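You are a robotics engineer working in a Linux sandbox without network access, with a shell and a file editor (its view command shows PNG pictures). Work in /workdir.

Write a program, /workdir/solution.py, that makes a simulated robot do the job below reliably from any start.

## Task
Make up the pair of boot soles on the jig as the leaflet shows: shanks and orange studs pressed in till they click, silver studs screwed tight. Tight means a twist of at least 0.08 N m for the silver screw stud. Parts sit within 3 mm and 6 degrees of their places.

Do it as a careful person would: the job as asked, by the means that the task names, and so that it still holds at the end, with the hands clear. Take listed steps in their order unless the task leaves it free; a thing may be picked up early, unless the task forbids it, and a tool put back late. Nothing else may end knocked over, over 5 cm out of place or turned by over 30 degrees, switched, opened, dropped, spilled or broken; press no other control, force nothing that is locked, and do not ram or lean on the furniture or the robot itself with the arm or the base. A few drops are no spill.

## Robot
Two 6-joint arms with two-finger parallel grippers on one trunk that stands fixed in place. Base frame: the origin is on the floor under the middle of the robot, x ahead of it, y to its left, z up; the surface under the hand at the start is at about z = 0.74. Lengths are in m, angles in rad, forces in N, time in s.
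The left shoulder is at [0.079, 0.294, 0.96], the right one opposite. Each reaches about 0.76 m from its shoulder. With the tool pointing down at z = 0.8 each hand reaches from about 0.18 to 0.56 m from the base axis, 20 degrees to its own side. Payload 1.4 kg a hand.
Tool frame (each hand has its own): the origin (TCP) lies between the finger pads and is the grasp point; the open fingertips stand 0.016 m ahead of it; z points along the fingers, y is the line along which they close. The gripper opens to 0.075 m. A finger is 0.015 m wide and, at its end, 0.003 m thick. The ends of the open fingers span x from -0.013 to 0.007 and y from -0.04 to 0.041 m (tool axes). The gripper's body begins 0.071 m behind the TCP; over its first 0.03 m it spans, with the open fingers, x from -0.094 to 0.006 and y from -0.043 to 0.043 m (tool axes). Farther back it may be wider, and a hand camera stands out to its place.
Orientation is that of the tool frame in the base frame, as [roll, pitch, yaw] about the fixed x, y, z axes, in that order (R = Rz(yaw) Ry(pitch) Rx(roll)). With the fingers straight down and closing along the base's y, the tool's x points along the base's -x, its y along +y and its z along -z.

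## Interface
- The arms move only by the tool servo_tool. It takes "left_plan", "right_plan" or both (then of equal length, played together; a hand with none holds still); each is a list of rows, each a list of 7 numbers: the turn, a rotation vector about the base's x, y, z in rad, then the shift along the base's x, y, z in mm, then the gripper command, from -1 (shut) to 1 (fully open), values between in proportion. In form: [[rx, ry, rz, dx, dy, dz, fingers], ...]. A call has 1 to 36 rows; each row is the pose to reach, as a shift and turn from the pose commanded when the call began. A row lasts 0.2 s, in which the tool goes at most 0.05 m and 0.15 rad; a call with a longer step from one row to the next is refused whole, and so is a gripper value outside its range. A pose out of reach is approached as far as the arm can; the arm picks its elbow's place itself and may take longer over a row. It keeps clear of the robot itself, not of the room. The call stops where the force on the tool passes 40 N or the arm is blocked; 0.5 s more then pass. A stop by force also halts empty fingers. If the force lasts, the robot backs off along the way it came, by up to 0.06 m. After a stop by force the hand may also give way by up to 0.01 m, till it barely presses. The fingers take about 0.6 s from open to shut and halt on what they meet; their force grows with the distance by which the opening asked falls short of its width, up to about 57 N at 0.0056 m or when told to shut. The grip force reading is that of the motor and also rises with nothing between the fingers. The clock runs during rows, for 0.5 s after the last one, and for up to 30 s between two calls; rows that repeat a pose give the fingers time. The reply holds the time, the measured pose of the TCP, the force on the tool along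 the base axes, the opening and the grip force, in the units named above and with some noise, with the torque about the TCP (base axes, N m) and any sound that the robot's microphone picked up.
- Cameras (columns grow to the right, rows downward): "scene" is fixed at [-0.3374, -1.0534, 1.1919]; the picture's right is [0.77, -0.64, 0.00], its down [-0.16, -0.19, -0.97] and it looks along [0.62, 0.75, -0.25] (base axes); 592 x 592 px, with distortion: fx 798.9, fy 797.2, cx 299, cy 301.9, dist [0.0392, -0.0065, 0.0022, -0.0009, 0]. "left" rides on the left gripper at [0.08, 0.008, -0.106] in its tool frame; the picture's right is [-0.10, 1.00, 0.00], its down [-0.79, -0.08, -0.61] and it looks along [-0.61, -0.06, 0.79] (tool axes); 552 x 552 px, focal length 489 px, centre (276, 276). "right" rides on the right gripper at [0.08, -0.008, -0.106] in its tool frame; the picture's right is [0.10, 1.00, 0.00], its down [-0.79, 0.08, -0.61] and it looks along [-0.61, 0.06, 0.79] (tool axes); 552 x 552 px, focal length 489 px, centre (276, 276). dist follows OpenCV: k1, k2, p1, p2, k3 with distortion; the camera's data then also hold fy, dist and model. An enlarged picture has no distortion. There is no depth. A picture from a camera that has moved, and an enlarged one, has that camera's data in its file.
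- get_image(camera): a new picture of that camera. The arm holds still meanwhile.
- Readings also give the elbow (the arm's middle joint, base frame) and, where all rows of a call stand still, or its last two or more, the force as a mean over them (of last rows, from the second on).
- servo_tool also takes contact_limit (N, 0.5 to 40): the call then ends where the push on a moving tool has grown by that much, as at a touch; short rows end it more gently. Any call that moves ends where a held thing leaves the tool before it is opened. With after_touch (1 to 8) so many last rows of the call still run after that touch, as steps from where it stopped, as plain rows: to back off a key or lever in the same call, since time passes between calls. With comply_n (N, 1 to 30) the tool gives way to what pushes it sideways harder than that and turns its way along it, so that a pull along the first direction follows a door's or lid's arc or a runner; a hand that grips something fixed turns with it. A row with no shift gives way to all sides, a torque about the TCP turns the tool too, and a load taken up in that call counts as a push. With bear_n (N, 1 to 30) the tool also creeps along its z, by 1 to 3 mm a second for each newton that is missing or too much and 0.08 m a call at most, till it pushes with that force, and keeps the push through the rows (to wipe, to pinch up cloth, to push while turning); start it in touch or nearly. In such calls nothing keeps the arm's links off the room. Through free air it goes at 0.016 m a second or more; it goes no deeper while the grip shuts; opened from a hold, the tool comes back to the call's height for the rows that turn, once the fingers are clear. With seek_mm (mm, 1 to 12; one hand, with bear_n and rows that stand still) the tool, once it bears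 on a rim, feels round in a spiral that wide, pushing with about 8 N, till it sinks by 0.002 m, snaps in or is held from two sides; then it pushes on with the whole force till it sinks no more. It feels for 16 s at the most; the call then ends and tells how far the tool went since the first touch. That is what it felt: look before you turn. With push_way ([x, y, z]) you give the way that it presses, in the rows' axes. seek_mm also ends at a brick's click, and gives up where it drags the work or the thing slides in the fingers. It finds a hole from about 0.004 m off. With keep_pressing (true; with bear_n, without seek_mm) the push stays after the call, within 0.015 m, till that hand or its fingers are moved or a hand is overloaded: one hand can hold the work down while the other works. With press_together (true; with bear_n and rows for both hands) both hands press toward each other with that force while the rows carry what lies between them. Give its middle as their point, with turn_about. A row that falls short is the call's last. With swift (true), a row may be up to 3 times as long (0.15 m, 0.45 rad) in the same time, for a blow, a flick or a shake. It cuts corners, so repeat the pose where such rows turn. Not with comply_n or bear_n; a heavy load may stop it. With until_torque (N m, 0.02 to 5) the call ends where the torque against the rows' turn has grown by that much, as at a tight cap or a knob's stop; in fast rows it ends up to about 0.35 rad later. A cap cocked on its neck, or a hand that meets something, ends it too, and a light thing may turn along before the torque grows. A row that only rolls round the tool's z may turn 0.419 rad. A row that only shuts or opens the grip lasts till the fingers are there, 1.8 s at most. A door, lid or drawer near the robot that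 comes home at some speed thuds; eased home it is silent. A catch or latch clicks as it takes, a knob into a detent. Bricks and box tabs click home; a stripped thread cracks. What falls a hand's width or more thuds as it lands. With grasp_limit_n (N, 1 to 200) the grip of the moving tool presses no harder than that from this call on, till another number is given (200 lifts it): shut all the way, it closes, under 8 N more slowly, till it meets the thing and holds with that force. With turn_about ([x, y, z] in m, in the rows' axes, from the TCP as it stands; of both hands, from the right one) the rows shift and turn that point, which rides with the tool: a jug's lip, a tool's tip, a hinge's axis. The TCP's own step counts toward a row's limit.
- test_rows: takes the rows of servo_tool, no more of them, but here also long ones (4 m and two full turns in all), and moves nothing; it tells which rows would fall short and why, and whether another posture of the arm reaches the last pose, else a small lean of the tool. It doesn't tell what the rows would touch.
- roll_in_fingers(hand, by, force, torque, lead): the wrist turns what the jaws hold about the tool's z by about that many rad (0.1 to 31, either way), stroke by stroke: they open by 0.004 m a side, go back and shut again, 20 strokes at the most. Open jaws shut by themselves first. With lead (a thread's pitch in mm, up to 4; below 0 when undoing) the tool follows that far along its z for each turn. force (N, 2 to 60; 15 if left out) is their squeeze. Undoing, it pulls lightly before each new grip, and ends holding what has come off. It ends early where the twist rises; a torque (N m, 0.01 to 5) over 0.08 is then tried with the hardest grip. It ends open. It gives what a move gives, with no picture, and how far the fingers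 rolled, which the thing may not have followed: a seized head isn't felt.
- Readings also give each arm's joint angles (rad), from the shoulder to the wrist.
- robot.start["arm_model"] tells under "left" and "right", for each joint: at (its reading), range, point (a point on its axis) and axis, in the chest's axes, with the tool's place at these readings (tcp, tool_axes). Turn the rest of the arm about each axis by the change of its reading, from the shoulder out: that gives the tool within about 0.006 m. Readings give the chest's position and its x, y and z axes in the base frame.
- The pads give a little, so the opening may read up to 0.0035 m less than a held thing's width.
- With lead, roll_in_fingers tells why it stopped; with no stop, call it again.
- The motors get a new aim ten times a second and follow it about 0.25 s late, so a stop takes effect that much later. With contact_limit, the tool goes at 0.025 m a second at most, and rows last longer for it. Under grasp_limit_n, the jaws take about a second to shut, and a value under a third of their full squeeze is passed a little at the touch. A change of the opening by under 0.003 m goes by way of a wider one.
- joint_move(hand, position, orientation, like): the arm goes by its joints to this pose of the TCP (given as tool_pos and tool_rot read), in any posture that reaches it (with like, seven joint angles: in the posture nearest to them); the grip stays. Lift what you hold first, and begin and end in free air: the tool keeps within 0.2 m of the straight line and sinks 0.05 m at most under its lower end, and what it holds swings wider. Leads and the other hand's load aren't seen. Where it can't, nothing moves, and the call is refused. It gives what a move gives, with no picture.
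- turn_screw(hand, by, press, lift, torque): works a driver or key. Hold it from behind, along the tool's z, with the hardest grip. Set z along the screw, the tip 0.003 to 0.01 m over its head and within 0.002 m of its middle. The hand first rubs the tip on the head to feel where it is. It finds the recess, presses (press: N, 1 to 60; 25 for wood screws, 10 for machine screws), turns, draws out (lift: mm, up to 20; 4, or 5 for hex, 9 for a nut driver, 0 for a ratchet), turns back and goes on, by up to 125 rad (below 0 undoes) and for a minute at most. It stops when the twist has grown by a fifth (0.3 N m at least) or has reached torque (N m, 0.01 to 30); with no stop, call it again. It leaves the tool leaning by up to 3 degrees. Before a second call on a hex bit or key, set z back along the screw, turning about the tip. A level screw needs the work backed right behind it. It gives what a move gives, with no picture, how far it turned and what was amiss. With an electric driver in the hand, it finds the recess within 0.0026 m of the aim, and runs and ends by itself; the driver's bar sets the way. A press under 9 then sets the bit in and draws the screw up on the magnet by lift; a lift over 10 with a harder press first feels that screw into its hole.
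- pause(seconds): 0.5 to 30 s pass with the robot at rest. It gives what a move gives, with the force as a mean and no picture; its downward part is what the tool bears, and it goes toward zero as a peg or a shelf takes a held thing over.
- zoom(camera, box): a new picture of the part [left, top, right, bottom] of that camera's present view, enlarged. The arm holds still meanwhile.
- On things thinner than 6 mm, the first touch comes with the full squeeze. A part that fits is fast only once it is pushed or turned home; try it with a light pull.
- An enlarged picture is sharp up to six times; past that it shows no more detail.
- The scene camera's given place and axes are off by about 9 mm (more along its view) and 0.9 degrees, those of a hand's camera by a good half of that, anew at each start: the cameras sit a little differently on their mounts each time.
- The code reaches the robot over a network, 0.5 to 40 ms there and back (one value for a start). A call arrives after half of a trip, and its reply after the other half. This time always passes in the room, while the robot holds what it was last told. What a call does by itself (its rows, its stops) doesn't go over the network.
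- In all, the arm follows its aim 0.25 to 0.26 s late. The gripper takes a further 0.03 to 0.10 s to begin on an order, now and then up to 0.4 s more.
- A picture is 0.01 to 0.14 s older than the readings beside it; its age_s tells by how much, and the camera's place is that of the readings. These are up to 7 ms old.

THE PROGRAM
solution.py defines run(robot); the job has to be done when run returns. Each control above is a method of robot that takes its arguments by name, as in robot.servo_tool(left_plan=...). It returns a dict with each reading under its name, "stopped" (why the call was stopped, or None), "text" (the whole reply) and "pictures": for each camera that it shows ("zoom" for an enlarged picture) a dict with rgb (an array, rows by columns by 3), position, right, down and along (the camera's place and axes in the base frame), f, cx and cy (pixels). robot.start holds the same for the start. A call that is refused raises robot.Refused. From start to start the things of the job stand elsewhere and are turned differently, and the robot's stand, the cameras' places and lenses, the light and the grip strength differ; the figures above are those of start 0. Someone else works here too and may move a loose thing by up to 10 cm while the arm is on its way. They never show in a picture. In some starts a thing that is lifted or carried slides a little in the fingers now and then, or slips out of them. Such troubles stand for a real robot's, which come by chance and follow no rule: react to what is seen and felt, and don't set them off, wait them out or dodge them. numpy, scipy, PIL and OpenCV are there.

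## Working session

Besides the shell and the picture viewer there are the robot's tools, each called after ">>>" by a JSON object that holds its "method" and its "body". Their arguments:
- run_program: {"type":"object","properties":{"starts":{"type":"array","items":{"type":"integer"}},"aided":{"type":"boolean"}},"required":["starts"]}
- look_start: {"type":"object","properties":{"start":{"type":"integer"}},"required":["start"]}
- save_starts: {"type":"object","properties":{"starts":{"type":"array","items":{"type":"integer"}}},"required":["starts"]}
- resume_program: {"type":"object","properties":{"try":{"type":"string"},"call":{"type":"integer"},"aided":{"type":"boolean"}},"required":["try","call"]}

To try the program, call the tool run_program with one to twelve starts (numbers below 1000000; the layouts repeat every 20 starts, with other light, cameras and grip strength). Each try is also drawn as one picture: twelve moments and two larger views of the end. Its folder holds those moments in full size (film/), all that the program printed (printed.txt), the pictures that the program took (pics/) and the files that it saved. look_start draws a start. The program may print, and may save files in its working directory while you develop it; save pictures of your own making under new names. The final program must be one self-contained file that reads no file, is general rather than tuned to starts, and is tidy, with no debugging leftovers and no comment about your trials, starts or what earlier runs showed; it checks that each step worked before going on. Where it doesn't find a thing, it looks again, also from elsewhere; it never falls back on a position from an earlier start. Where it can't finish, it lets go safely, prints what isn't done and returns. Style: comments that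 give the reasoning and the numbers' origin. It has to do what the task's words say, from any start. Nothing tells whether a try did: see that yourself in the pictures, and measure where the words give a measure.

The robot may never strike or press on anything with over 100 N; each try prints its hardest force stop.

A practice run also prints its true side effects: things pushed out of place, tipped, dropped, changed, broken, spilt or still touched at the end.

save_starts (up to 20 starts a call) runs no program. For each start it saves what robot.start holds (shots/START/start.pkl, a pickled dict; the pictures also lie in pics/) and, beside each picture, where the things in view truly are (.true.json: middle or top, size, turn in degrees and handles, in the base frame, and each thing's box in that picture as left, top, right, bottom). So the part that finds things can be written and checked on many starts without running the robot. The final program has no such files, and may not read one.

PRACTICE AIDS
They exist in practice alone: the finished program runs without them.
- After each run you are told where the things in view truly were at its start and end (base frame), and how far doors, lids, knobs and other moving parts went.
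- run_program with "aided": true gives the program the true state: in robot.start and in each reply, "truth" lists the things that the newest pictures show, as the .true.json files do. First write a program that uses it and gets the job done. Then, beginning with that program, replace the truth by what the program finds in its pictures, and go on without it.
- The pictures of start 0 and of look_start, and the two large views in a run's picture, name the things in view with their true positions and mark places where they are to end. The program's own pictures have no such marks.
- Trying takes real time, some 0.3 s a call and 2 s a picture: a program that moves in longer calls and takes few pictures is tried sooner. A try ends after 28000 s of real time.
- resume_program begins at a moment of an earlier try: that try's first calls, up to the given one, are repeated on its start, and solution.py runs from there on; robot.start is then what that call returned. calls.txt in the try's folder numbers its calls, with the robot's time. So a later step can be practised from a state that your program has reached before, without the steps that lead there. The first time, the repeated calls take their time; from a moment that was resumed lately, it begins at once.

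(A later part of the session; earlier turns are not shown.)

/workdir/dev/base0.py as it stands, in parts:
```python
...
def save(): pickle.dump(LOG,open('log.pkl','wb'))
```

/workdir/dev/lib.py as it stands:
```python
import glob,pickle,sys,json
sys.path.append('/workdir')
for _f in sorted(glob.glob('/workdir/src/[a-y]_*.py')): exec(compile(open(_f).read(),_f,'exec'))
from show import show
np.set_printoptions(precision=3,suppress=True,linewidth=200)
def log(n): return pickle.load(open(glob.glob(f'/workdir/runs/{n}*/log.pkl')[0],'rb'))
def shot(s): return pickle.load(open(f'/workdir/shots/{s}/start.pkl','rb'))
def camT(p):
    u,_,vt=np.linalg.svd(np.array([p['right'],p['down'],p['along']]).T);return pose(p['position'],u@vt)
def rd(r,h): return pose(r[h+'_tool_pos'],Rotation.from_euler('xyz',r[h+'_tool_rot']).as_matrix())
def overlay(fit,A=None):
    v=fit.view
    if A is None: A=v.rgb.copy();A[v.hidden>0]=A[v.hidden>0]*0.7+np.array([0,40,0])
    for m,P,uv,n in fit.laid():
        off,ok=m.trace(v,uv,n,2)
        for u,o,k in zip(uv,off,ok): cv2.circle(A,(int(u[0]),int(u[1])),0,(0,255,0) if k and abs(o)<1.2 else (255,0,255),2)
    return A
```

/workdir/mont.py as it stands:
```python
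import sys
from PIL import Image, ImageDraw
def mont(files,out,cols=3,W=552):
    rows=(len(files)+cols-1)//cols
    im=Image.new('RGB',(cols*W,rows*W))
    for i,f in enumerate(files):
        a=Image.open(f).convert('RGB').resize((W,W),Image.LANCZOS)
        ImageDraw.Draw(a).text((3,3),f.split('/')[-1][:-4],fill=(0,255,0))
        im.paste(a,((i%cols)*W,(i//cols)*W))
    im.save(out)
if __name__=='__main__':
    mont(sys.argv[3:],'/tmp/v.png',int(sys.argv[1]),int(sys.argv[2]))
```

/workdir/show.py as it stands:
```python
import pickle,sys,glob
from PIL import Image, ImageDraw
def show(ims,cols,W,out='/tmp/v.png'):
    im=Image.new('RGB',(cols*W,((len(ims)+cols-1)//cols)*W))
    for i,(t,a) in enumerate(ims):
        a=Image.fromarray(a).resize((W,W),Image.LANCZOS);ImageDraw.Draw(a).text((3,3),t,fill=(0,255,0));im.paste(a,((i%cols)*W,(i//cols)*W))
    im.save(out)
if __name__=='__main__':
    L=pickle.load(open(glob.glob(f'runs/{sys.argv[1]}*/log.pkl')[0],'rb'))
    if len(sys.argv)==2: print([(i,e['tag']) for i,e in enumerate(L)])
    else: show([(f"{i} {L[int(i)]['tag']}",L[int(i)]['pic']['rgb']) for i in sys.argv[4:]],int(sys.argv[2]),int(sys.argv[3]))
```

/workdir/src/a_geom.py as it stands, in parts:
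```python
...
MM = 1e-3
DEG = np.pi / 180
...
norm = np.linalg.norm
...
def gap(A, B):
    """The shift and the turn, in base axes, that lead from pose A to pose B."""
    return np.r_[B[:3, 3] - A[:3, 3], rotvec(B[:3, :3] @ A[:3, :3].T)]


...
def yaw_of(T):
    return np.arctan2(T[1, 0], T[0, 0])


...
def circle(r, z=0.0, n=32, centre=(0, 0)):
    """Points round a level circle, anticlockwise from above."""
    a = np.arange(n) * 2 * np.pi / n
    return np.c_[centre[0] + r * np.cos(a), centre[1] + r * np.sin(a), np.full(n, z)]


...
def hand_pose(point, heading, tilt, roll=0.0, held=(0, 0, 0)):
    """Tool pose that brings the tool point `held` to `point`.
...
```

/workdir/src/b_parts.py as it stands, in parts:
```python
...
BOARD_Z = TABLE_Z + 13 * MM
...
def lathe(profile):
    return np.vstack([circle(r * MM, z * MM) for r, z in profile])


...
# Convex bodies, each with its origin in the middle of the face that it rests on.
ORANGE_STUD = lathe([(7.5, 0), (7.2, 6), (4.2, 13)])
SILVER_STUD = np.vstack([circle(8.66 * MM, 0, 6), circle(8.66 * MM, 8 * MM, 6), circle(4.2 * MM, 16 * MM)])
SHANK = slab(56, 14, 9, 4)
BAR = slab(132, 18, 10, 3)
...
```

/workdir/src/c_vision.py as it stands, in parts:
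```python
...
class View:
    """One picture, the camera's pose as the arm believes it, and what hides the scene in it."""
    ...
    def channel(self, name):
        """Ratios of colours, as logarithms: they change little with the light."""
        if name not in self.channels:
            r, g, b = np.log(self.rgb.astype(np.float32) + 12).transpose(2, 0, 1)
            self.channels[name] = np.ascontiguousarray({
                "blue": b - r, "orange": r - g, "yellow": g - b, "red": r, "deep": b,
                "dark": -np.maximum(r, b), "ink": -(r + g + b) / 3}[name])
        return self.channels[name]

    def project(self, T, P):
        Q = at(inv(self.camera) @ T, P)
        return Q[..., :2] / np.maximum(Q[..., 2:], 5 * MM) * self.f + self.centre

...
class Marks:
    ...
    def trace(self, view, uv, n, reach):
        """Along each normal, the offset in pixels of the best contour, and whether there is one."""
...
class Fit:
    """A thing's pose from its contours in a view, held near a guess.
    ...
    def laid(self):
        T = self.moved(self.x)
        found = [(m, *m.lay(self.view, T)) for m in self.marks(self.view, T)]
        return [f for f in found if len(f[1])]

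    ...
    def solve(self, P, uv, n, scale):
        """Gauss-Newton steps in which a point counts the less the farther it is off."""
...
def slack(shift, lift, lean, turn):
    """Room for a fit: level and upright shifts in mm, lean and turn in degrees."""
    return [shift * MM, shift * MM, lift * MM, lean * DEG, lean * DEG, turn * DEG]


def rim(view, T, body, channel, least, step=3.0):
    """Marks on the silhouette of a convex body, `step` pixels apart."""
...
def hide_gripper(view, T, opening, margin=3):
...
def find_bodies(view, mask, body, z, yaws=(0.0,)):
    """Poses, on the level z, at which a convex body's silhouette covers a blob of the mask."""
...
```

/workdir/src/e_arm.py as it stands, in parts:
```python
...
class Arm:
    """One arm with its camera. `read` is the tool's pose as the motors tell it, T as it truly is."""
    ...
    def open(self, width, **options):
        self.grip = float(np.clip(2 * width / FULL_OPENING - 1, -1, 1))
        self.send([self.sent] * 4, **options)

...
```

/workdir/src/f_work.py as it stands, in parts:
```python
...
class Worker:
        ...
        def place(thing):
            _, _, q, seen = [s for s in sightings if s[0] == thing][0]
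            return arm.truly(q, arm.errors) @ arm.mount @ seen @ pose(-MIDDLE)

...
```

View /workdir/start0/pics/000_scene.png

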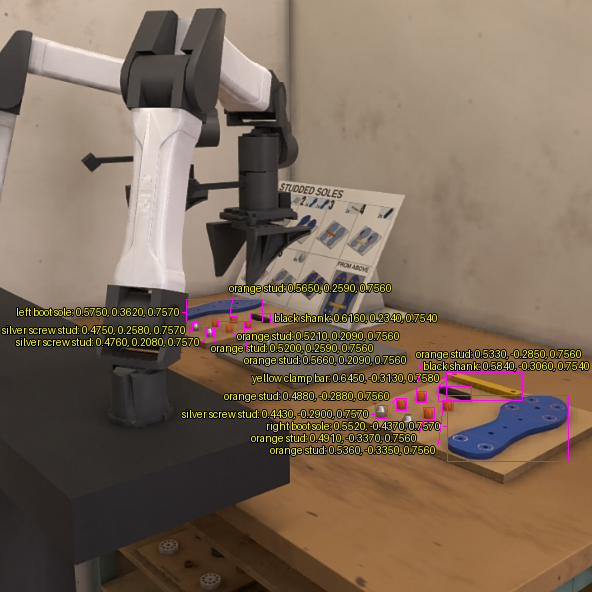

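```bash
cd /workdir && ls runs/011_start0 runs/011_start0/pics | head -120; cat shots/0/pics/000_scene.true.json | head -150
```

```text
runs/011_start0:
calls.txt
ck_sole_left.pkl
ck_sole_right.pkl
ck_survey_left.pkl
ck_survey_right.pkl
dev.txt
film
film.png
o001.jpg
o002.jpg
o003.jpg
o004.jpg
o005.jpg
o006.jpg
o007.jpg
o008.jpg
o009.jpg
o010.jpg
o011.jpg
o012.jpg
o013.jpg
o014.jpg
o015.jpg
o016.jpg
o017.jpg
o018.jpg
o019.jpg
o020.jpg
o021.jpg
o022.jpg
o023.jpg
o024.jpg
pics
printed.txt
solution.py
v001.pkl
v002.pkl
v003.pkl
v004.pkl
v005.pkl
v006.pkl
v007.pkl
v008.pkl
v009.pkl
v010.pkl
v011.pkl
v012.pkl
v013.pkl
v014.pkl
v015.pkl
v016.pkl
v017.pkl
v018.pkl
v019.pkl
v020.pkl
v021.pkl
v022.pkl
v023.pkl
v024.pkl

runs/011_start0/pics:
000_left.json
000_left.png
000_right.json
000_right.png
000_scene.json
000_scene.png
004_right.json
004_right.png
007_right.json
007_right.png
010_right.json
010_right.png
013_right.json
013_right.png
016_right.json
016_right.png
020_right.json
020_right.png
028_right.json
028_right.png
031_right.json
031_right.png
033_right.json
033_right.png
036_right.json
036_right.png
038_right.json
038_right.png
042_right.json
042_right.png
047_left.json
047_left.png
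050_left.json
050_left.png
053_left.json
053_left.png
056_left.json
056_left.png
059_left.json
059_left.png
062_left.json
062_left.png
071_left.json
071_left.png
073_left.json
073_left.png
076_left.json
076_left.png
078_left.json
078_left.png
081_left.json
081_left.png
084_left.json
084_left.png
{"time_s": 0.0, "things": [{"name": "left boot sole", "centre": [0.575, 0.362, 0.757], "size": [0.088, 0.254, 0.009], "yaw": -92.0, "tilt": 0, "foot_top_z": [0.753, 0.762], "box": [186, 299, 262, 321]}, {"name": "right boot sole", "centre": [0.552, -0.437, 0.757], "size": [0.088, 0.254, 0.009], "yaw": -84.0, "tilt": 0, "foot_top_z": [0.753, 0.762], "box": [447, 395, 568, 461]}, {"name": "yellow clamp bar", "centre": [0.645, -0.313, 0.758], "size": [0.132, 0.018, 0.01], "yaw": -86.0, "tilt": 0, "foot_top_z": [0.753, 0.763], "box": [446, 372, 522, 400]}, {"name": "black shank", "centre": [0.616, 0.234, 0.754], "size": [0.014, 0.056, 0.016], "yaw": 0.0, "tilt": 0, "foot_top_z": [0.746, 0.762], "box": [250, 313, 270, 323]}, {"name": "orange stud", "centre": [0.521, 0.209, 0.756], "size": [0.015, 0.015, 0.02], "yaw": -90.0, "tilt": 0, "foot_top_z": [0.746, 0.766], "box": [225, 325, 233, 333]}, {"name": "orange stud", "centre": [0.52, 0.259, 0.756], "size": [0.015, 0.015, 0.02], "yaw": -90.0, "tilt": 0, "foot_top_z": [0.746, 0.766], "box": [211, 319, 218, 327]}, {"name": "orange stud", "centre": [0.566, 0.209, 0.756], "size": [0.015, 0.015, 0.02], "yaw": -90.0, "tilt": 0, "foot_top_z": [0.746, 0.766], "box": [244, 321, 251, 328]}, {"name": "orange stud", "centre": [0.565, 0.259, 0.756], "size": [0.015, 0.015, 0.02], "yaw": -90.0, "tilt": 0, "foot_top_z": [0.746, 0.766], "box": [229, 316, 237, 323]}, {"name": "silver screw stud", "centre": [0.476, 0.208, 0.757], "size": [0.015, 0.017, 0.023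], "yaw": -90.0, "tilt": 0, "foot_top_z": [0.746, 0.769], "box": [206, 327, 214, 337]}, {"name": "silver screw stud", "centre": [0.475, 0.258, 0.757], "size": [0.015, 0.017, 0.023], "yaw": -90.0, "tilt": 0, "foot_top_z": [0.746, 0.769], "box": [192, 322, 199, 331]}, {"name": "black shank", "centre": [0.584, -0.306, 0.754], "size": [0.014, 0.056, 0.016], "yaw": 4.0, "tilt": 0, "foot_top_z": [0.746, 0.762], "box": [438, 386, 471, 401]}, {"name": "orange stud", "centre": [0.488, -0.288, 0.756], "size": [0.015, 0.015, 0.02], "yaw": -86.0, "tilt": 0, "foot_top_z": [0.746, 0.766], "box": [396, 398, 406, 410]}, {"name": "orange stud", "centre": [0.491, -0.337, 0.756], "size": [0.015, 0.015, 0.02], "yaw": -86.0, "tilt": 0, "foot_top_z": [0.746, 0.766], "box": [423, 407, 434, 420]}, {"name": "orange stud", "centre": [0.533, -0.285, 0.756], "size": [0.015, 0.015, 0.02], "yaw": -86.0, "tilt": 0, "foot_top_z": [0.746, 0.766], "box": [416, 391, 426, 402]}, {"name": "orange stud", "centre": [0.536, -0.335, 0.756], "size": [0.015, 0.015, 0.02], "yaw": -86.0, "tilt": 0, "foot_top_z": [0.746, 0.766], "box": [442, 400, 453, 411]}, {"name": "silver screw stud", "centre": [0.443, -0.29, 0.757], "size": [0.015, 0.017, 0.023], "yaw": -86.0, "tilt": 0, "foot_top_z": [0.746, 0.769], "box": [375, 405, 387, 418]}]}
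```

```bash
cd /workdir && ls runs/002_start0/pics runs/003_start8/pics | head -60; python3 mont.py 3 552 runs/011_start0/pics/004_right.png runs/011_start0/pics/013_right.png runs/011_start0/pics/020_right.png runs/011_start0/pics/033_right.png runs/011_start0/pics/042_right.png runs/011_start0/pics/007_right.png
```

```text
runs/002_start0/pics:
000_left.json
000_left.png
000_right.json
000_right.png
000_scene.json
000_scene.png
001_zoom.json
001_zoom.png
002_zoom.json
002_zoom.png
003_zoom.json
003_zoom.png
004_zoom.json
004_zoom.png
005_zoom.json
005_zoom.png
006_zoom.json
006_zoom.png
007_zoom.json
007_zoom.png

runs/003_start8/pics:
000_left.json
000_left.png
000_right.json
000_right.png
000_scene.json
000_scene.png
001_zoom.json
001_zoom.png
002_zoom.json
002_zoom.png
003_zoom.json
003_zoom.png
004_zoom.json
004_zoom.png
005_zoom.json
005_zoom.png
006_zoom.json
006_zoom.png
007_zoom.json
007_zoom.png
```

View /tmp/v.png

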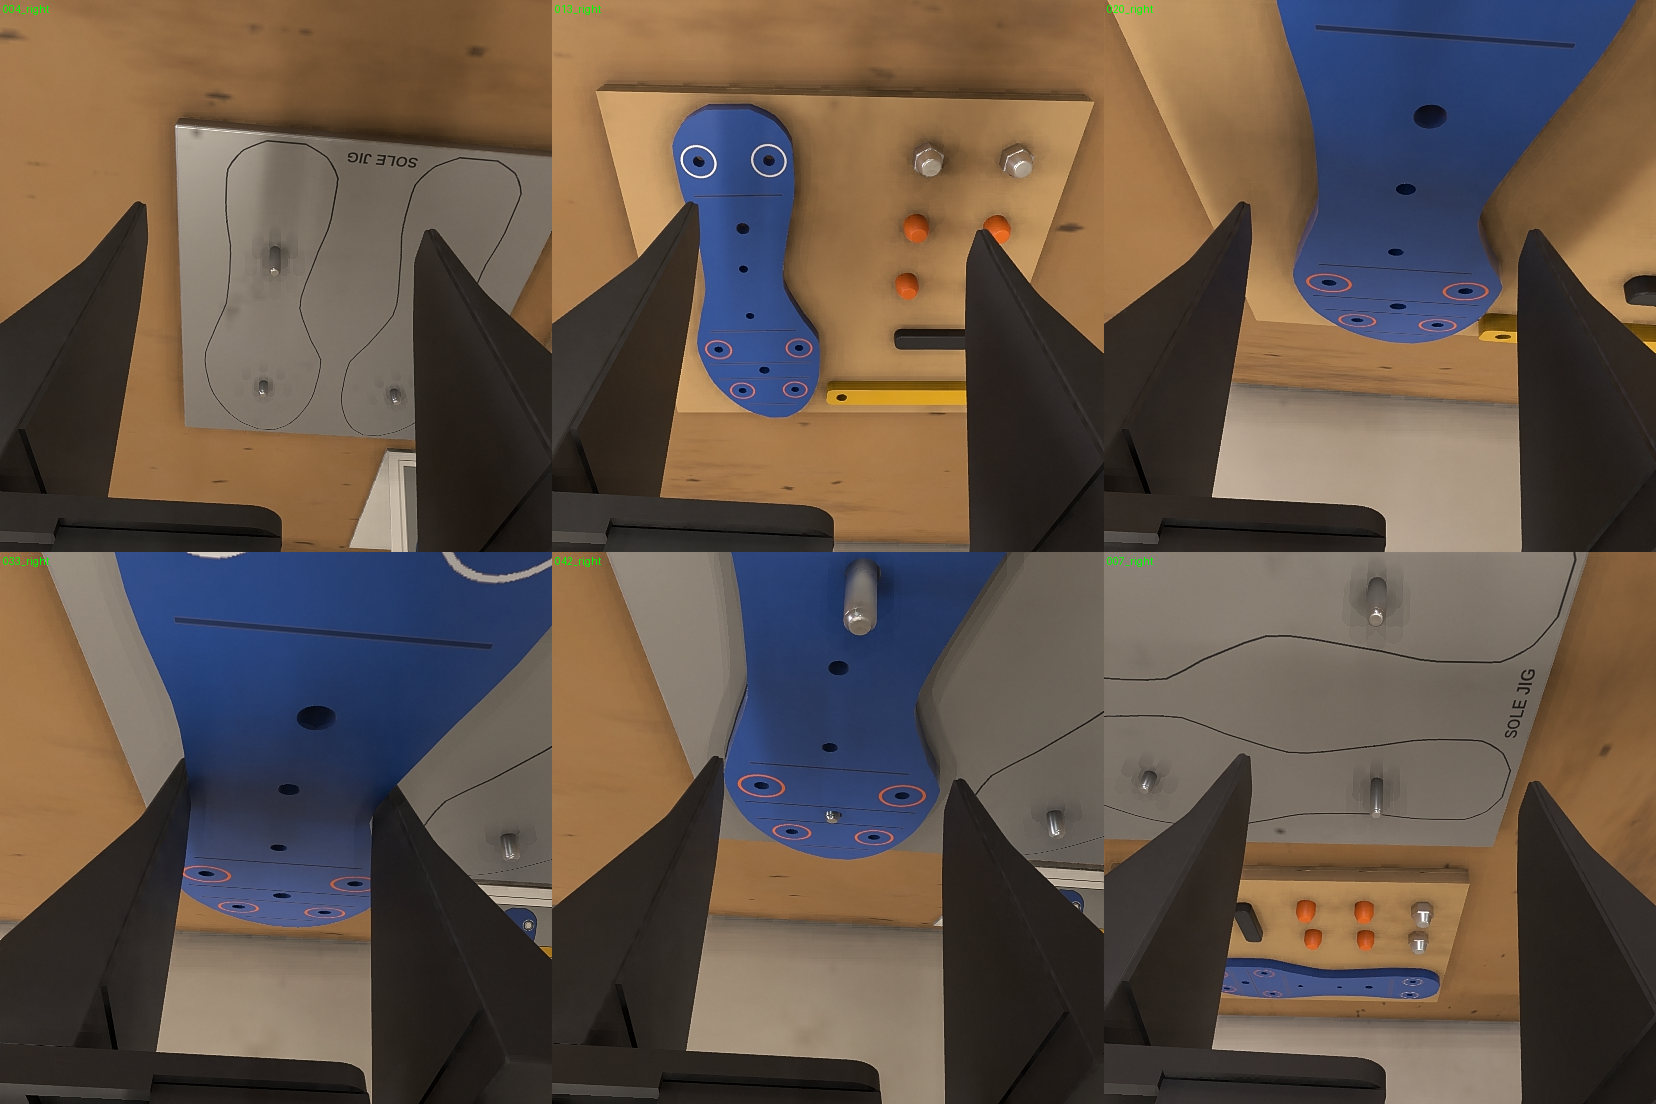

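```bash
cd /workdir && cat > dev/t19.py <<'E'
exec(open('/workdir/dev/lib.py').read())
st=shot(0)
m=st['arm_model']['right']
for k in m: print(k,np.array(m[k]))
class R: start=st
a=Arm(R,'right')
J=a.joints
for straight in (0.6,0.45,0.3,0.15):
  J.low[2]=straight
  for z in (0.772,0.78,0.80):
    out=[]
    for head in (0,-45,-90,45):
      best=0
      for r in np.arange(0.44,0.56,0.002):
        b=32*DEG;p=np.array([J.points[0][0]+r*np.cos(b),J.points[0][1]+r*np.sin(b),z])
        T=hand_pose(p,b+head*DEG,0);q=J.solve(T,J.home);g=gap(J.place(q),T)
        if norm(g[:3])<0.3e-3 and norm(g[3:])<0.2*DEG: best=r;qq=q
      out.append(round(best,3))
    print(straight,z,out,qq)
# the radii in all layouts
import glob
for s in range(20):
    f=glob.glob(f'/workdir/shots/{s}/pics/*.true.json')
    names={}
    for g in f:
        for t in json.load(open(g))['things']: names[t['name']]=t
    mm=shot(s)['arm_model']
    print(s,[ (k,names[k]['centre']) for k in names if 'jig' in k], np.array(mm['right']['point'])[0],np.array(mm['left']['point'])[0],shot(s)['chest position'],shot(s)['chest axes'][0])
E
python3 dev/t19.py
```

```text
at [0.556 0.3   0.    1.569 1.266 1.564 0.554]
range [[-2.583  3.019]
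 [-1.536  2.059]
 [ 0.     0.   ]
 [ 0.035  3.054]
 [-1.536  1.536]
 [ 0.035  3.107]
 [-2.059  2.059]]
point [[ 0.06  -0.3   -0.041]
 [ 0.077 -0.289  0.   ]
 [ 0.077 -0.289  0.   ]
 [ 0.143 -0.248  0.252]
 [ 0.357 -0.115  0.238]
 [ 0.391 -0.094  0.164]
 [ 0.358 -0.115  0.128]]
axis [[ 0.     0.     1.   ]
 [-0.528  0.849  0.   ]
 [ 0.     0.     0.   ]
 [-0.528  0.849  0.   ]
 [-0.528  0.849  0.   ]
 [-0.849 -0.528 -0.007]
 [ 0.002  0.01  -1.   ]]
slides [False False False False False False False]
tcp [ 0.314 -0.114 -0.003]
tool_axes [[-1.    -0.002 -0.002]
 [-0.002  1.     0.01 ]
 [ 0.002  0.01  -1.   ]]
0.6 0.772 [np.float64(0.482), np.float64(0.494), np.float64(0.524), np.float64(0.494)] [ 0.618  1.292  0.6    1.247  1.571 -0.727]
0.6 0.78 [np.float64(0.48), np.float64(0.492), np.float64(0.522), np.float64(0.492)] [ 0.618  1.272  0.609  1.261  1.571 -0.726]
0.6 0.8 [np.float64(0.478), np.float64(0.49), np.float64(0.52), np.float64(0.49)] [ 0.619  1.236  0.6    1.304  1.571 -0.726]
0.45 0.772 [np.float64(0.486), np.float64(0.498), np.float64(0.528), np.float64(0.498)] [ 0.618  1.352  0.479  1.311  1.571 -0.727]
0.45 0.78 [np.float64(0.486), np.float64(0.498), np.float64(0.528), np.float64(0.498)] [ 0.618  1.351  0.45   1.341  1.571 -0.727]
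0.45 0.8 [np.float64(0.484), np.float64(0.496), np.float64(0.526), np.float64(0.496)] [ 0.618  1.311  0.45   1.377  1.571 -0.727]
0.3 0.772 [np.float64(0.49), np.float64(0.502), np.float64(0.532), np.float64(0.502)] [ 0.617  1.44   0.3    1.4    1.571 -0.727]
0.3 0.78 [np.float64(0.488), np.float64(0.5), np.float64(0.53), np.float64(0.5)] [ 0.618  1.399  0.352  1.391  1.571 -0.727]
0.3 0.8 [np.float64(0.486), np.float64(0.498), np.float64(0.528), np.float64(0.498)] [ 0.618  1.386  0.3    1.456  1.571 -0.727]
0.15 0.772 [np.float64(0.49), np.float64(0.5), np.float64(0.532), np.float64(0.502)] [ 0.617  1.483  0.212  1.446  1.571 -0.727]
0.15 0.78 [np.float64(0.488), np.float64(0.5), np.float64(0.53), np.float64(0.5)] [ 0.618  1.399  0.352  1.391  1.571 -0.727]
0.15 0.8 [np.float64(0.486), np.float64(0.498), np.float64(0.528), np.float64(0.498)] [ 0.618  1.4    0.271  1.471  1.571 -0.727]
0 [] [ 0.06  -0.3   -0.041] [ 0.06   0.3   -0.041] [-0.0, 0.0, 0.96] [1.0, -0.0004, 0.0]
1 [] [ 0.06  -0.3   -0.041] [ 0.06   0.3   -0.041] [-0.0, 0.0001, 0.9601] [1.0, -0.0004, 0.0]
2 [] [ 0.06  -0.3   -0.041] [ 0.06   0.3   -0.041] [0.0001, -0.0001, 0.9598] [1.0, -0.0004, 0.0]
3 [] [ 0.06  -0.3   -0.041] [ 0.06   0.3   -0.041] [0.0001, -0.0001, 0.9601] [1.0, -0.0004, 0.0]
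4 [] [ 0.06  -0.3   -0.041] [ 0.06   0.3   -0.041] [0.0, 0.0, 0.9599] [1.0, 0.0, 0.0]
5 [] [ 0.06  -0.3   -0.041] [ 0.06   0.3   -0.041] [-0.0, 0.0, 0.9601] [1.0, -0.0004, 0.0]
6 [] [ 0.06  -0.3   -0.041] [ 0.06   0.3   -0.041] [0.0, 0.0001, 0.9601] [1.0, -0.0004, 0.0]
7 [] [ 0.06  -0.3   -0.041] [ 0.06   0.3   -0.041] [0.0001, 0.0, 0.9598] [1.0, -0.0004, 0.0]
8 [] [ 0.06  -0.3   -0.041] [ 0.06   0.3   -0.041] [0.0001, 0.0, 0.96] [1.0, 0.0, 0.0]
9 [] [ 0.06  -0.3   -0.041] [ 0.06   0.3   -0.041] [-0.0001, 0.0001, 0.9601] [1.0, 0.0, 0.0]
10 [] [ 0.06  -0.3   -0.041] [ 0.06   0.3   -0.041] [-0.0001, -0.0001, 0.9599] [1.0, -0.0004, 0.0]
11 [] [ 0.06  -0.3   -0.041] [ 0.06   0.3   -0.041] [-0.0001, -0.0001, 0.96] [1.0, -0.0004, 0.0]
12 [] [ 0.06  -0.3   -0.041] [ 0.06   0.3   -0.041] [0.0, -0.0003, 0.9599] [1.0, -0.0004, 0.0]
13 [] [ 0.06  -0.3   -0.041] [ 0.06   0.3   -0.041] [-0.0, -0.0001, 0.96] [1.0, -0.0004, 0.0]
14 [] [ 0.06  -0.3   -0.041] [ 0.06   0.3   -0.041] [0.0, 0.0001, 0.9599] [1.0, -0.0004, 0.0]
15 [] [ 0.06  -0.3   -0.041] [ 0.06   0.3   -0.041] [0.0001, 0.0001, 0.9602] [1.0, -0.0004, 0.0]
16 [] [ 0.06  -0.3   -0.041] [ 0.06   0.3   -0.041] [-0.0001, 0.0001, 0.9598] [1.0, -0.0004, 0.0]
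17 [] [ 0.06  -0.3   -0.041] [ 0.06   0.3   -0.041] [0.0, 0.0001, 0.96] [1.0, -0.0004, 0.0]
18 [] [ 0.06  -0.3   -0.041] [ 0.06   0.3   -0.041] [-0.0001, -0.0, 0.9601] [1.0, 0.0, 0.0]
19 [] [ 0.06  -0.3   -0.041] [ 0.06   0.3   -0.041] [0.0001, 0.0001, 0.96] [1.0, -0.0004, 0.0]
```

```bash
cd /workdir && python3 - <<'E'
from PIL import Image
import glob
a=Image.open('runs/011_start0/pics/013_right.png').crop((340,110,520,290)).resize((720,720),Image.BICUBIC)
fs=sorted(glob.glob('runs/011_start0/pics/0*_left.png'));print(fs)
b=Image.open('runs/011_start0/pics/053_left.png')
import os
im=Image.new('RGB',(1440,720));im.paste(a,(0,0))
v=[f for f in fs]
im.paste(Image.open(fs[4]).resize((720,720),Image.BICUBIC),(720,0));im.save('/tmp/v.png')
E
ls runs/00[5-9]*/pics runs/010*/pics | head -150 | tr '\n' ' '
```

```text
['runs/011_start0/pics/000_left.png', 'runs/011_start0/pics/047_left.png', 'runs/011_start0/pics/050_left.png', 'runs/011_start0/pics/053_left.png', 'runs/011_start0/pics/056_left.png', 'runs/011_start0/pics/059_left.png', 'runs/011_start0/pics/062_left.png', 'runs/011_start0/pics/071_left.png', 'runs/011_start0/pics/073_left.png', 'runs/011_start0/pics/076_left.png', 'runs/011_start0/pics/078_left.png', 'runs/011_start0/pics/081_left.png', 'runs/011_start0/pics/084_left.png']
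runs/005_start8/pics: 000_left.json 000_left.png 000_right.json 000_right.png 000_scene.json 000_scene.png 003_right.json 003_right.png  runs/006_start8/pics: 000_left.json 000_left.png 000_right.json 000_right.png 000_scene.json 000_scene.png 003_right.json 003_right.png 005_right.json 005_right.png 008_right.json 008_right.png 010_right.json 010_right.png 012_right.json 012_right.png 014_right.json 014_right.png 017_right.json 017_right.png 023_right.json 023_right.png 026_right.json 026_right.png 032_right.json 032_right.png 035_right.json 035_right.png 037_right.json 037_right.png 040_right.json 040_right.png 046_right.json 046_right.png 049_right.json 049_right.png 051_right.json 051_right.png 054_right.json 054_right.png 056_right.json 056_right.png 058_right.json 058_right.png 062_left.json 062_left.png 064_left.json 064_left.png 066_left.json 066_left.png 069_left.json 069_left.png 071_left.json 071_left.png 073_left.json 073_left.png 076_left.json 076_left.png 083_left.json 083_left.png 085_left.json 085_left.png 092_left.json 092_left.png 094_left.json 094_left.png 097_left.json 097_left.png 099_left.json 099_left.png 106_left.json 106_left.png 108_left.json 108_left.png 111_left.json 111_left.png 113_left.json 113_left.png 116_left.json 116_left.png 118_left.json 118_left.png  runs/007_start0/pics: 000_left.json 000_left.png 000_right.json 000_right.png 000_scene.json 000_scene.png 003_right.json 003_right.png 004_zoom.json 004_zoom.png 005_zoom.json 005_zoom.png 008_right.json 008_right.png 009_zoom.json 009_zoom.png 010_zoom.json 010_zoom.png 012_right.json 012_right.png 013_zoom.json 013_zoom.png 014_zoom.json 014_zoom.png 015_zoom.json 015_zoom.png 016_zoom.json 016_zoom.png 019_right.json 019_right.png 020_zoom.json 020_zoom.png 021_zoom.json 021_zoom.png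 023_right.json 023_right.png 024_zoom.json 024_zoom.png 025_zoom.json 025_zoom.png 026_zoom.json 026_zoom.png 027_zoom.json 027_zoom.png 030_right.json 030_right.png 031_zoom.json 031_zoom.png 032_zoom.json 032_zoom.png 033_zoom.json 033_zoom.png 034_zoom.json 034_zoom.png 036_right.json 
```

View /tmp/v.png

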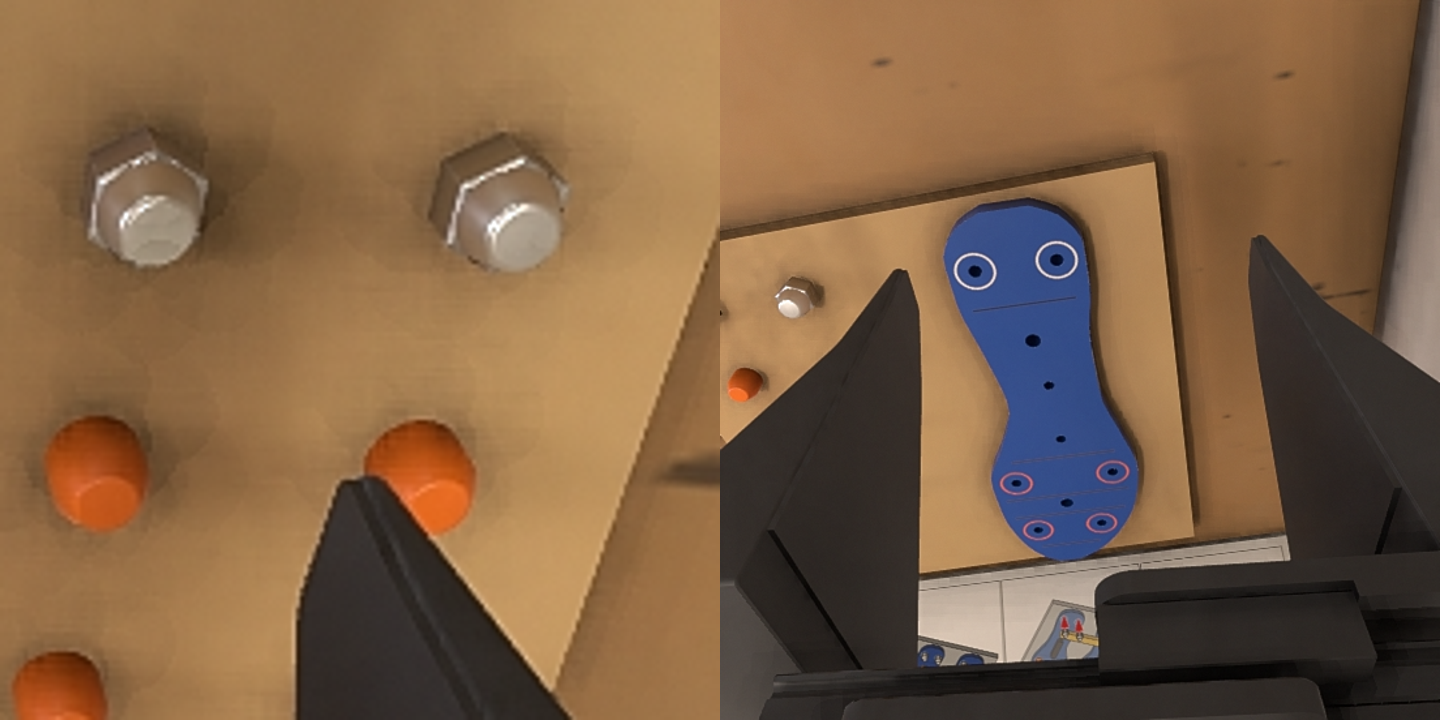

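```bash
cd /workdir && ls runs/007_start0/pics/*zoom.png runs/008_start0/pics/*zoom.png | tr '\n' ' '; python3 mont.py 6 270 $(ls runs/007_start0/pics/*zoom.png | head -30)
```

```text
runs/007_start0/pics/004_zoom.png runs/007_start0/pics/005_zoom.png runs/007_start0/pics/009_zoom.png runs/007_start0/pics/010_zoom.png runs/007_start0/pics/013_zoom.png runs/007_start0/pics/014_zoom.png runs/007_start0/pics/015_zoom.png runs/007_start0/pics/016_zoom.png runs/007_start0/pics/020_zoom.png runs/007_start0/pics/021_zoom.png runs/007_start0/pics/024_zoom.png runs/007_start0/pics/025_zoom.png runs/007_start0/pics/026_zoom.png runs/007_start0/pics/027_zoom.png runs/007_start0/pics/031_zoom.png runs/007_start0/pics/032_zoom.png runs/007_start0/pics/033_zoom.png runs/007_start0/pics/034_zoom.png runs/007_start0/pics/037_zoom.png runs/007_start0/pics/038_zoom.png runs/007_start0/pics/042_zoom.png runs/007_start0/pics/043_zoom.png runs/007_start0/pics/046_zoom.png runs/007_start0/pics/047_zoom.png runs/007_start0/pics/053_zoom.png runs/007_start0/pics/054_zoom.png runs/007_start0/pics/060_zoom.png runs/007_start0/pics/061_zoom.png runs/007_start0/pics/065_zoom.png runs/007_start0/pics/066_zoom.png runs/007_start0/pics/069_zoom.png runs/007_start0/pics/070_zoom.png runs/007_start0/pics/071_zoom.png runs/007_start0/pics/072_zoom.png runs/007_start0/pics/076_zoom.png runs/007_start0/pics/077_zoom.png runs/007_start0/pics/080_zoom.png runs/007_start0/pics/081_zoom.png runs/007_start0/pics/082_zoom.png runs/007_start0/pics/083_zoom.png runs/007_start0/pics/087_zoom.png runs/007_start0/pics/088_zoom.png runs/007_start0/pics/089_zoom.png runs/007_start0/pics/090_zoom.png runs/007_start0/pics/093_zoom.png runs/007_start0/pics/094_zoom.png runs/008_start0/pics/220_zoom.png runs/008_start0/pics/223_zoom.png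 runs/008_start0/pics/227_zoom.png runs/008_start0/pics/233_zoom.png runs/008_start0/pics/236_zoom.png runs/008_start0/pics/239_zoom.png runs/008_start0/pics/240_zoom.png runs/008_start0/pics/243_zoom.png runs/008_start0/pics/244_zoom.png 
```

View /tmp/v.png

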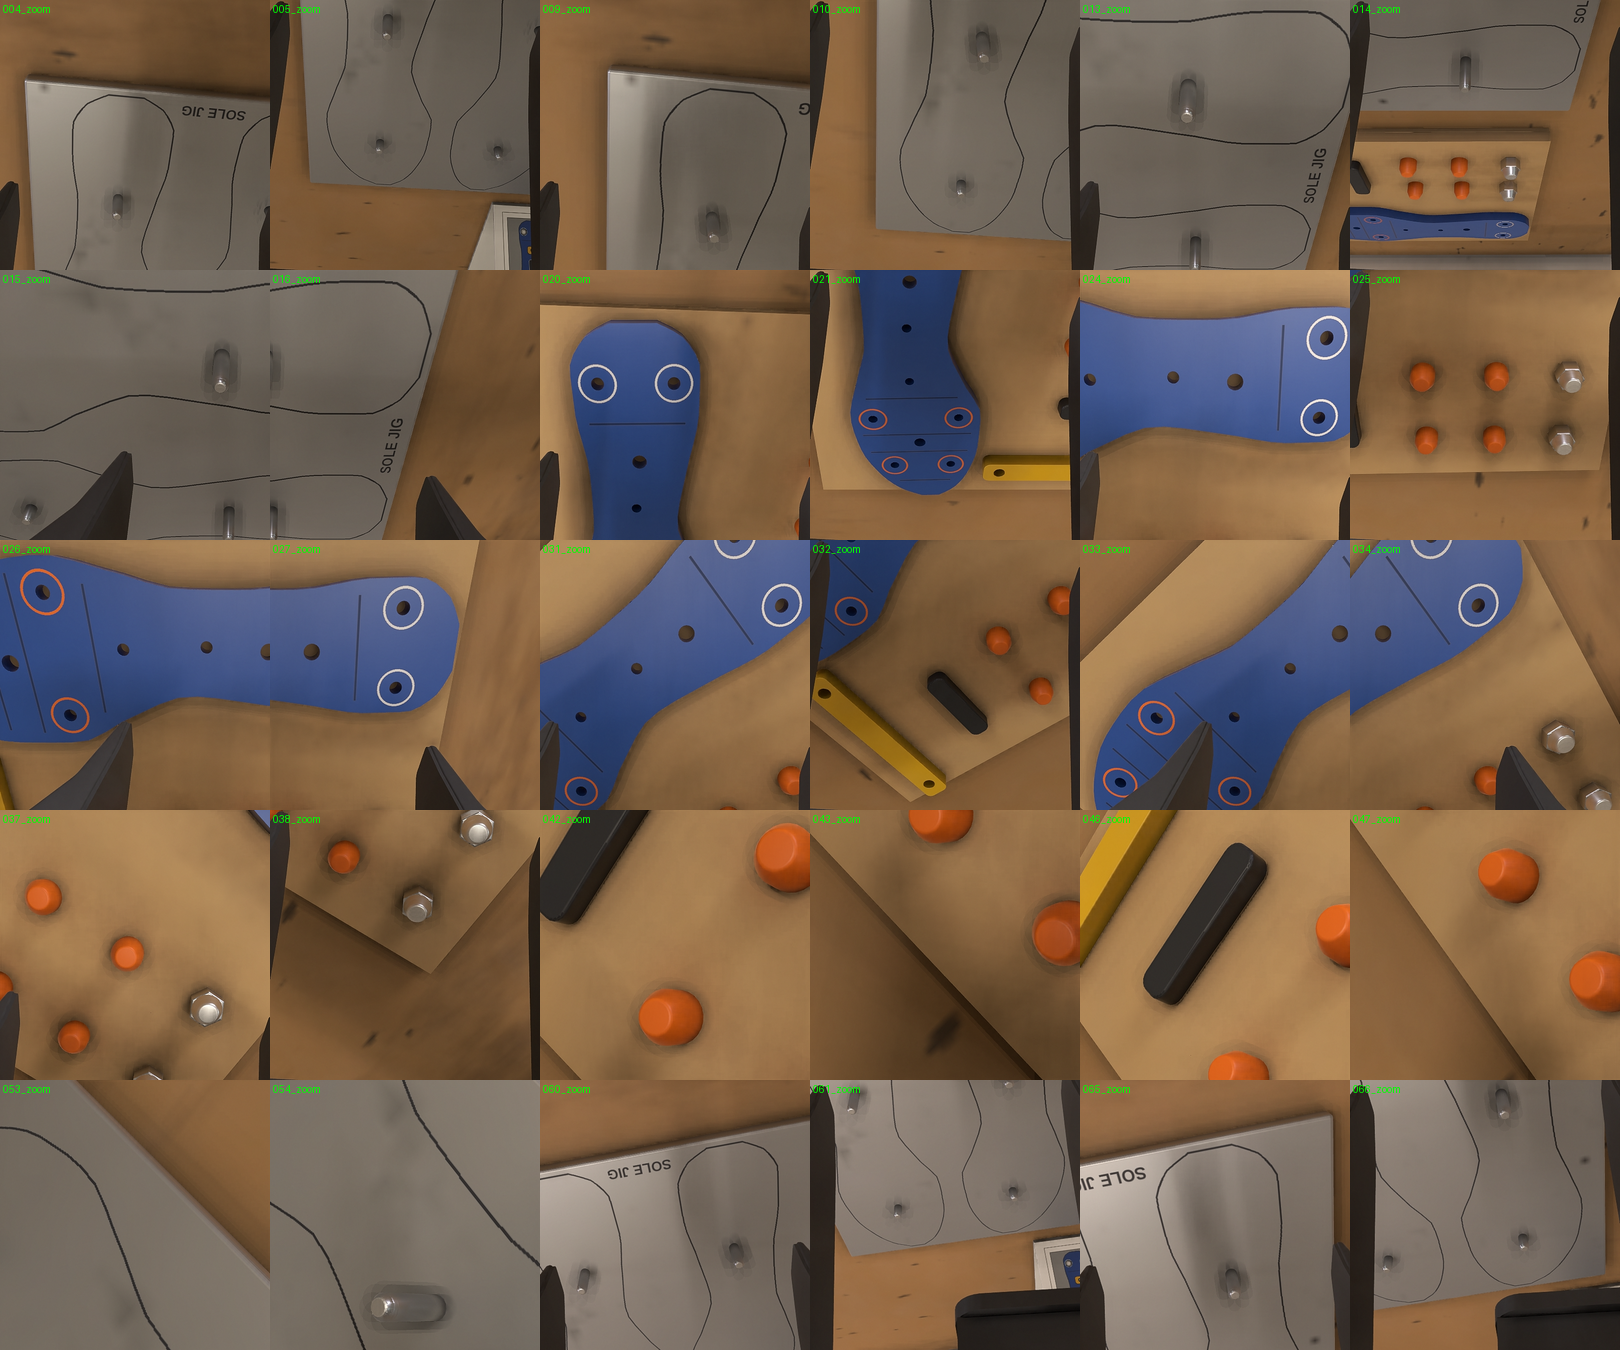

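```bash
cd /workdir && python3 - <<'E'
import re
p='src/b_parts.py';s=open(p).read()
s=s.replace("ORANGE_STUD = lathe([(7.5, 0), (7.2, 6), (4.2, 13)])","ORANGE_STUD = lathe([(7.5, 0), (7.3, 7), (5.2, 13), (4.6, 13.5)])")
s=s.replace("circle(4.2 * MM, 16 * MM)])","lathe([(5.2, 15.4), (4.6, 16)])])")
open(p,'w').write(s)
p='src/c_vision.py';s=open(p).read()
s=s.replace('"yellow": g - b, ','"yellow": g - b, "grey": b - g, ')
open(p,'w').write(s)
E
cat >> dev/lib.py <<'E'
def lv(run,n):
    d=pickle.load(open(glob.glob(f'/workdir/runs/{run}*/v%03d.pkl'%n)[0],'rb'));v=View(d['pic'],d['camera']);hide_gripper(v,d['T'],d['opening']);v.d=d;return v
def mmdeg(g): return np.r_[g[:3]*1e3,g[3:]/DEG]
def tile(ims,cols,W=None,out='/tmp/v.png'):
    ims=[cv2.resize(a,(W,W),interpolation=cv2.INTER_CUBIC) if W else a for a in ims];ims+=[ims[0]*0]*(-len(ims)%cols)
    cv2.imwrite(out,np.vstack([np.hstack(ims[i:i+cols]) for i in range(0,len(ims),cols)])[...,::-1])
def closeup(fit,half=50,k=5,P=None):
    v=fit.view;c=v.project(fit.T,np.zeros((1,3)) if P is None else P)[0];x,y=int(c[0])-half,int(c[1])-half
    A=cv2.warpAffine(v.rgb,np.array([[k,0,-x*k+(k-1)/2],[0,k,-y*k+(k-1)/2]],float),(2*half*k,)*2,flags=cv2.INTER_CUBIC)
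    for m,P,uv,n in fit.laid():
        off,ok=m.trace(v,uv,n,2)
        for u,o,kk in zip(uv,off,ok): cv2.circle(A,(int((u[0]-x)*k),int((u[1]-y)*k)),1,(0,255,0) if kk and abs(o)<1.2 else (255,0,255),-1)
    return A
E
ls runs/*/v*.pkl | awk -F/ '{print $2}' | uniq -c
cat > dev/t20.py <<'E'
exec(open('/workdir/dev/lib.py').read())
ims=[]
for run,n in (('011',4),('011',16),('012',1),('010',4),('010',9),('011',2)):
    try: v=lv(run,n)
    except Exception as e: print(run,n,e);continue
    g=v.channel('grey')
    ims+=[v.rgb,cv2.cvtColor(np.clip((g+0.7)*300,0,255).astype(np.uint8),cv2.COLOR_GRAY2RGB)]
tile(ims,4,400)
E
python3 dev/t20.py
```

```text
     24 011_start0
      8 012_start0
      2 013_start0
      2 014_start0
010 4 list index out of range
010 9 list index out of range
```

View /tmp/v.png

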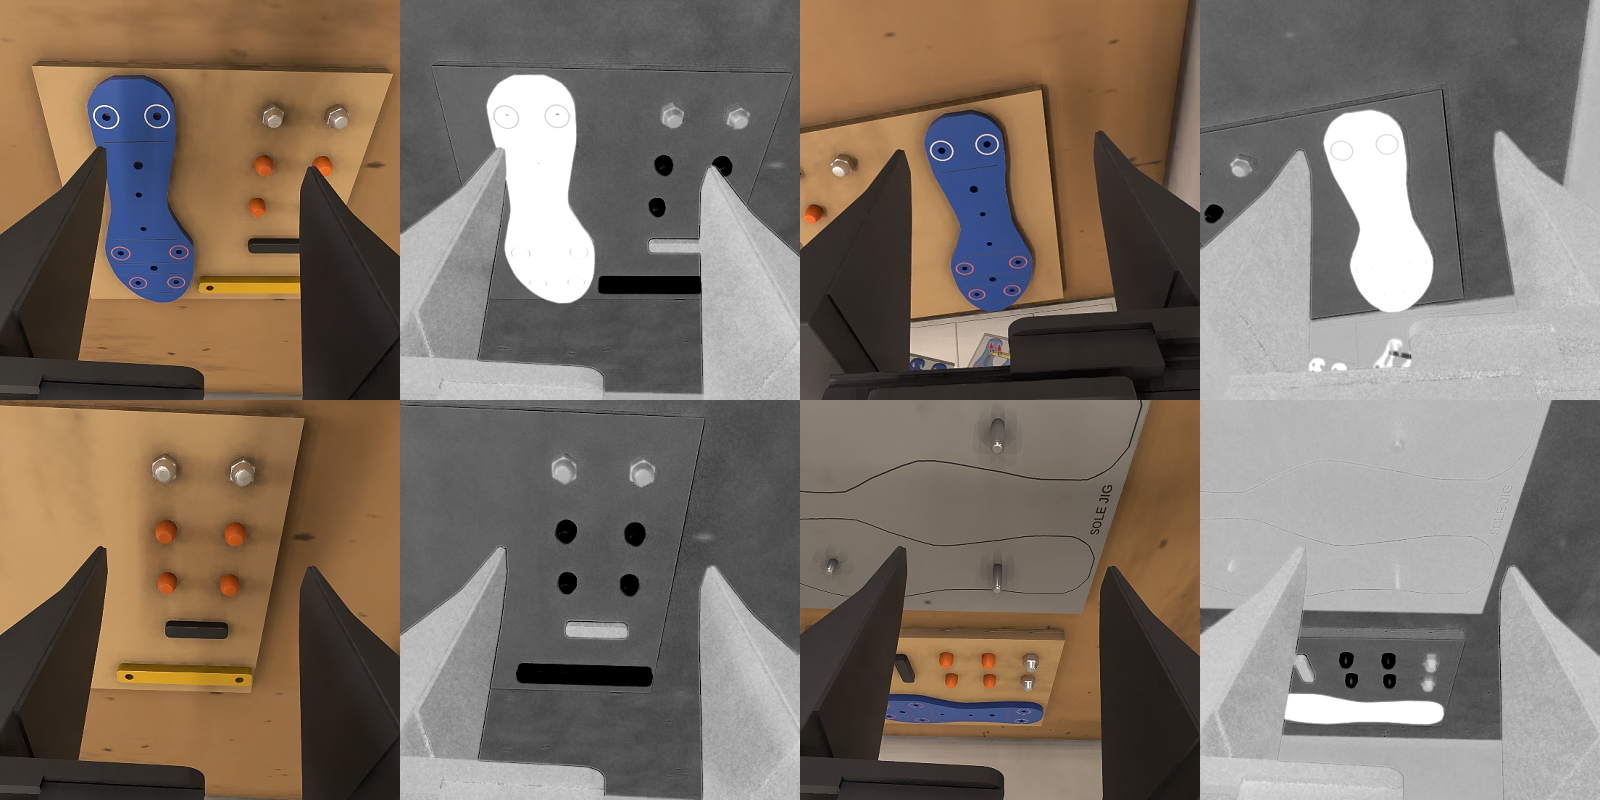

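```bash
cd /workdir && cat > dev/t21.py <<'E'
exec(open('/workdir/dev/lib.py').read())
ims=[]
v=lv('012',1)
g=v.channel('grey');bg=np.median(g[v.hidden==0]);print(bg)
dark=v.channel('dark');db=np.median(dark[v.hidden==0])
for name,mask,body,ch,least,yaws,sl in (
  ('silver',(g>bg+0.07)&(dark<db+0.9),SILVER_STUD,'grey',0.04,np.arange(0,60,10)*DEG,slack(3,1,0.01,10)),
  ('shank',(dark>db+0.8),SHANK,'dark',0.25,np.arange(0,180,6)*DEG,slack(3,2,0.01,5)),
  ('bar',(g<bg-0.3)&(v.channel('orange')<0.5),BAR,'yellow',0.15,np.arange(0,180,4)*DEG,slack(3,2,0.01,5)),
  ('orange',v.channel('orange')>0.55,ORANGE_STUD,'orange',0.12,[0],slack(3,1,0.01,0.01))):
  for T in find_bodies(v,mask,body,BOARD_Z,yaws):
    f=Fit(v,lambda v,T:[rim(v,T,body,ch,least,2)],T,sl,search=6)
    print(name,round(f.share,2),f.count,f.T[:3,3]*1e3,yaw_of(f.T)/DEG,mmdeg(f.doubt))
    ims.append(closeup(f,*{'bar':(100,2),'shank':(50,4)}.get(name,(25,8))))
tile(ims,4)
print([(t['name'],t['centre'],t['yaw']) for t in v.d['truth'] or []])
E
python3 dev/t21.py
```

```text
-0.39877605
silver 0.52 32 [ 441.922 -337.15   752.349] 9.31178372633786 [0.385 0.188 0.948 0.01  0.01  2.767]
silver 0.66 40 [ 437.874 -286.812  752.487] 2.65367855647677 [0.376 0.188 0.953 0.01  0.01  2.364]
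shank 0.74 79 [ 581.583 -302.318  749.549] 92.23399831356767 [0.196 1.003 1.089 0.01  0.01  0.626]
bar 1.0 206 [ 643.449 -308.18   749.172] 93.94642661429138 [0.209 0.741 0.629 0.01  0.01  0.189]
orange 1.0 50 [ 485.831 -333.889  752.389] -1.0183527454896068e-08 [0.495 0.133 0.926 0.01  0.01  0.01 ]
orange 1.0 49 [ 482.408 -284.056  752.469] -9.364827727921566e-07 [0.482 0.191 0.923 0.01  0.01  0.01 ]
orange 1.0 46 [ 530.731 -330.84   752.422] 1.1341540039277518e-06 [0.679 0.146 0.927 0.01  0.01  0.01 ]
orange 1.0 45 [ 527.232 -281.042  752.525] -1.42786727999162e-07 [0.664 0.215 0.927 0.01  0.01  0.01 ]
[]
```

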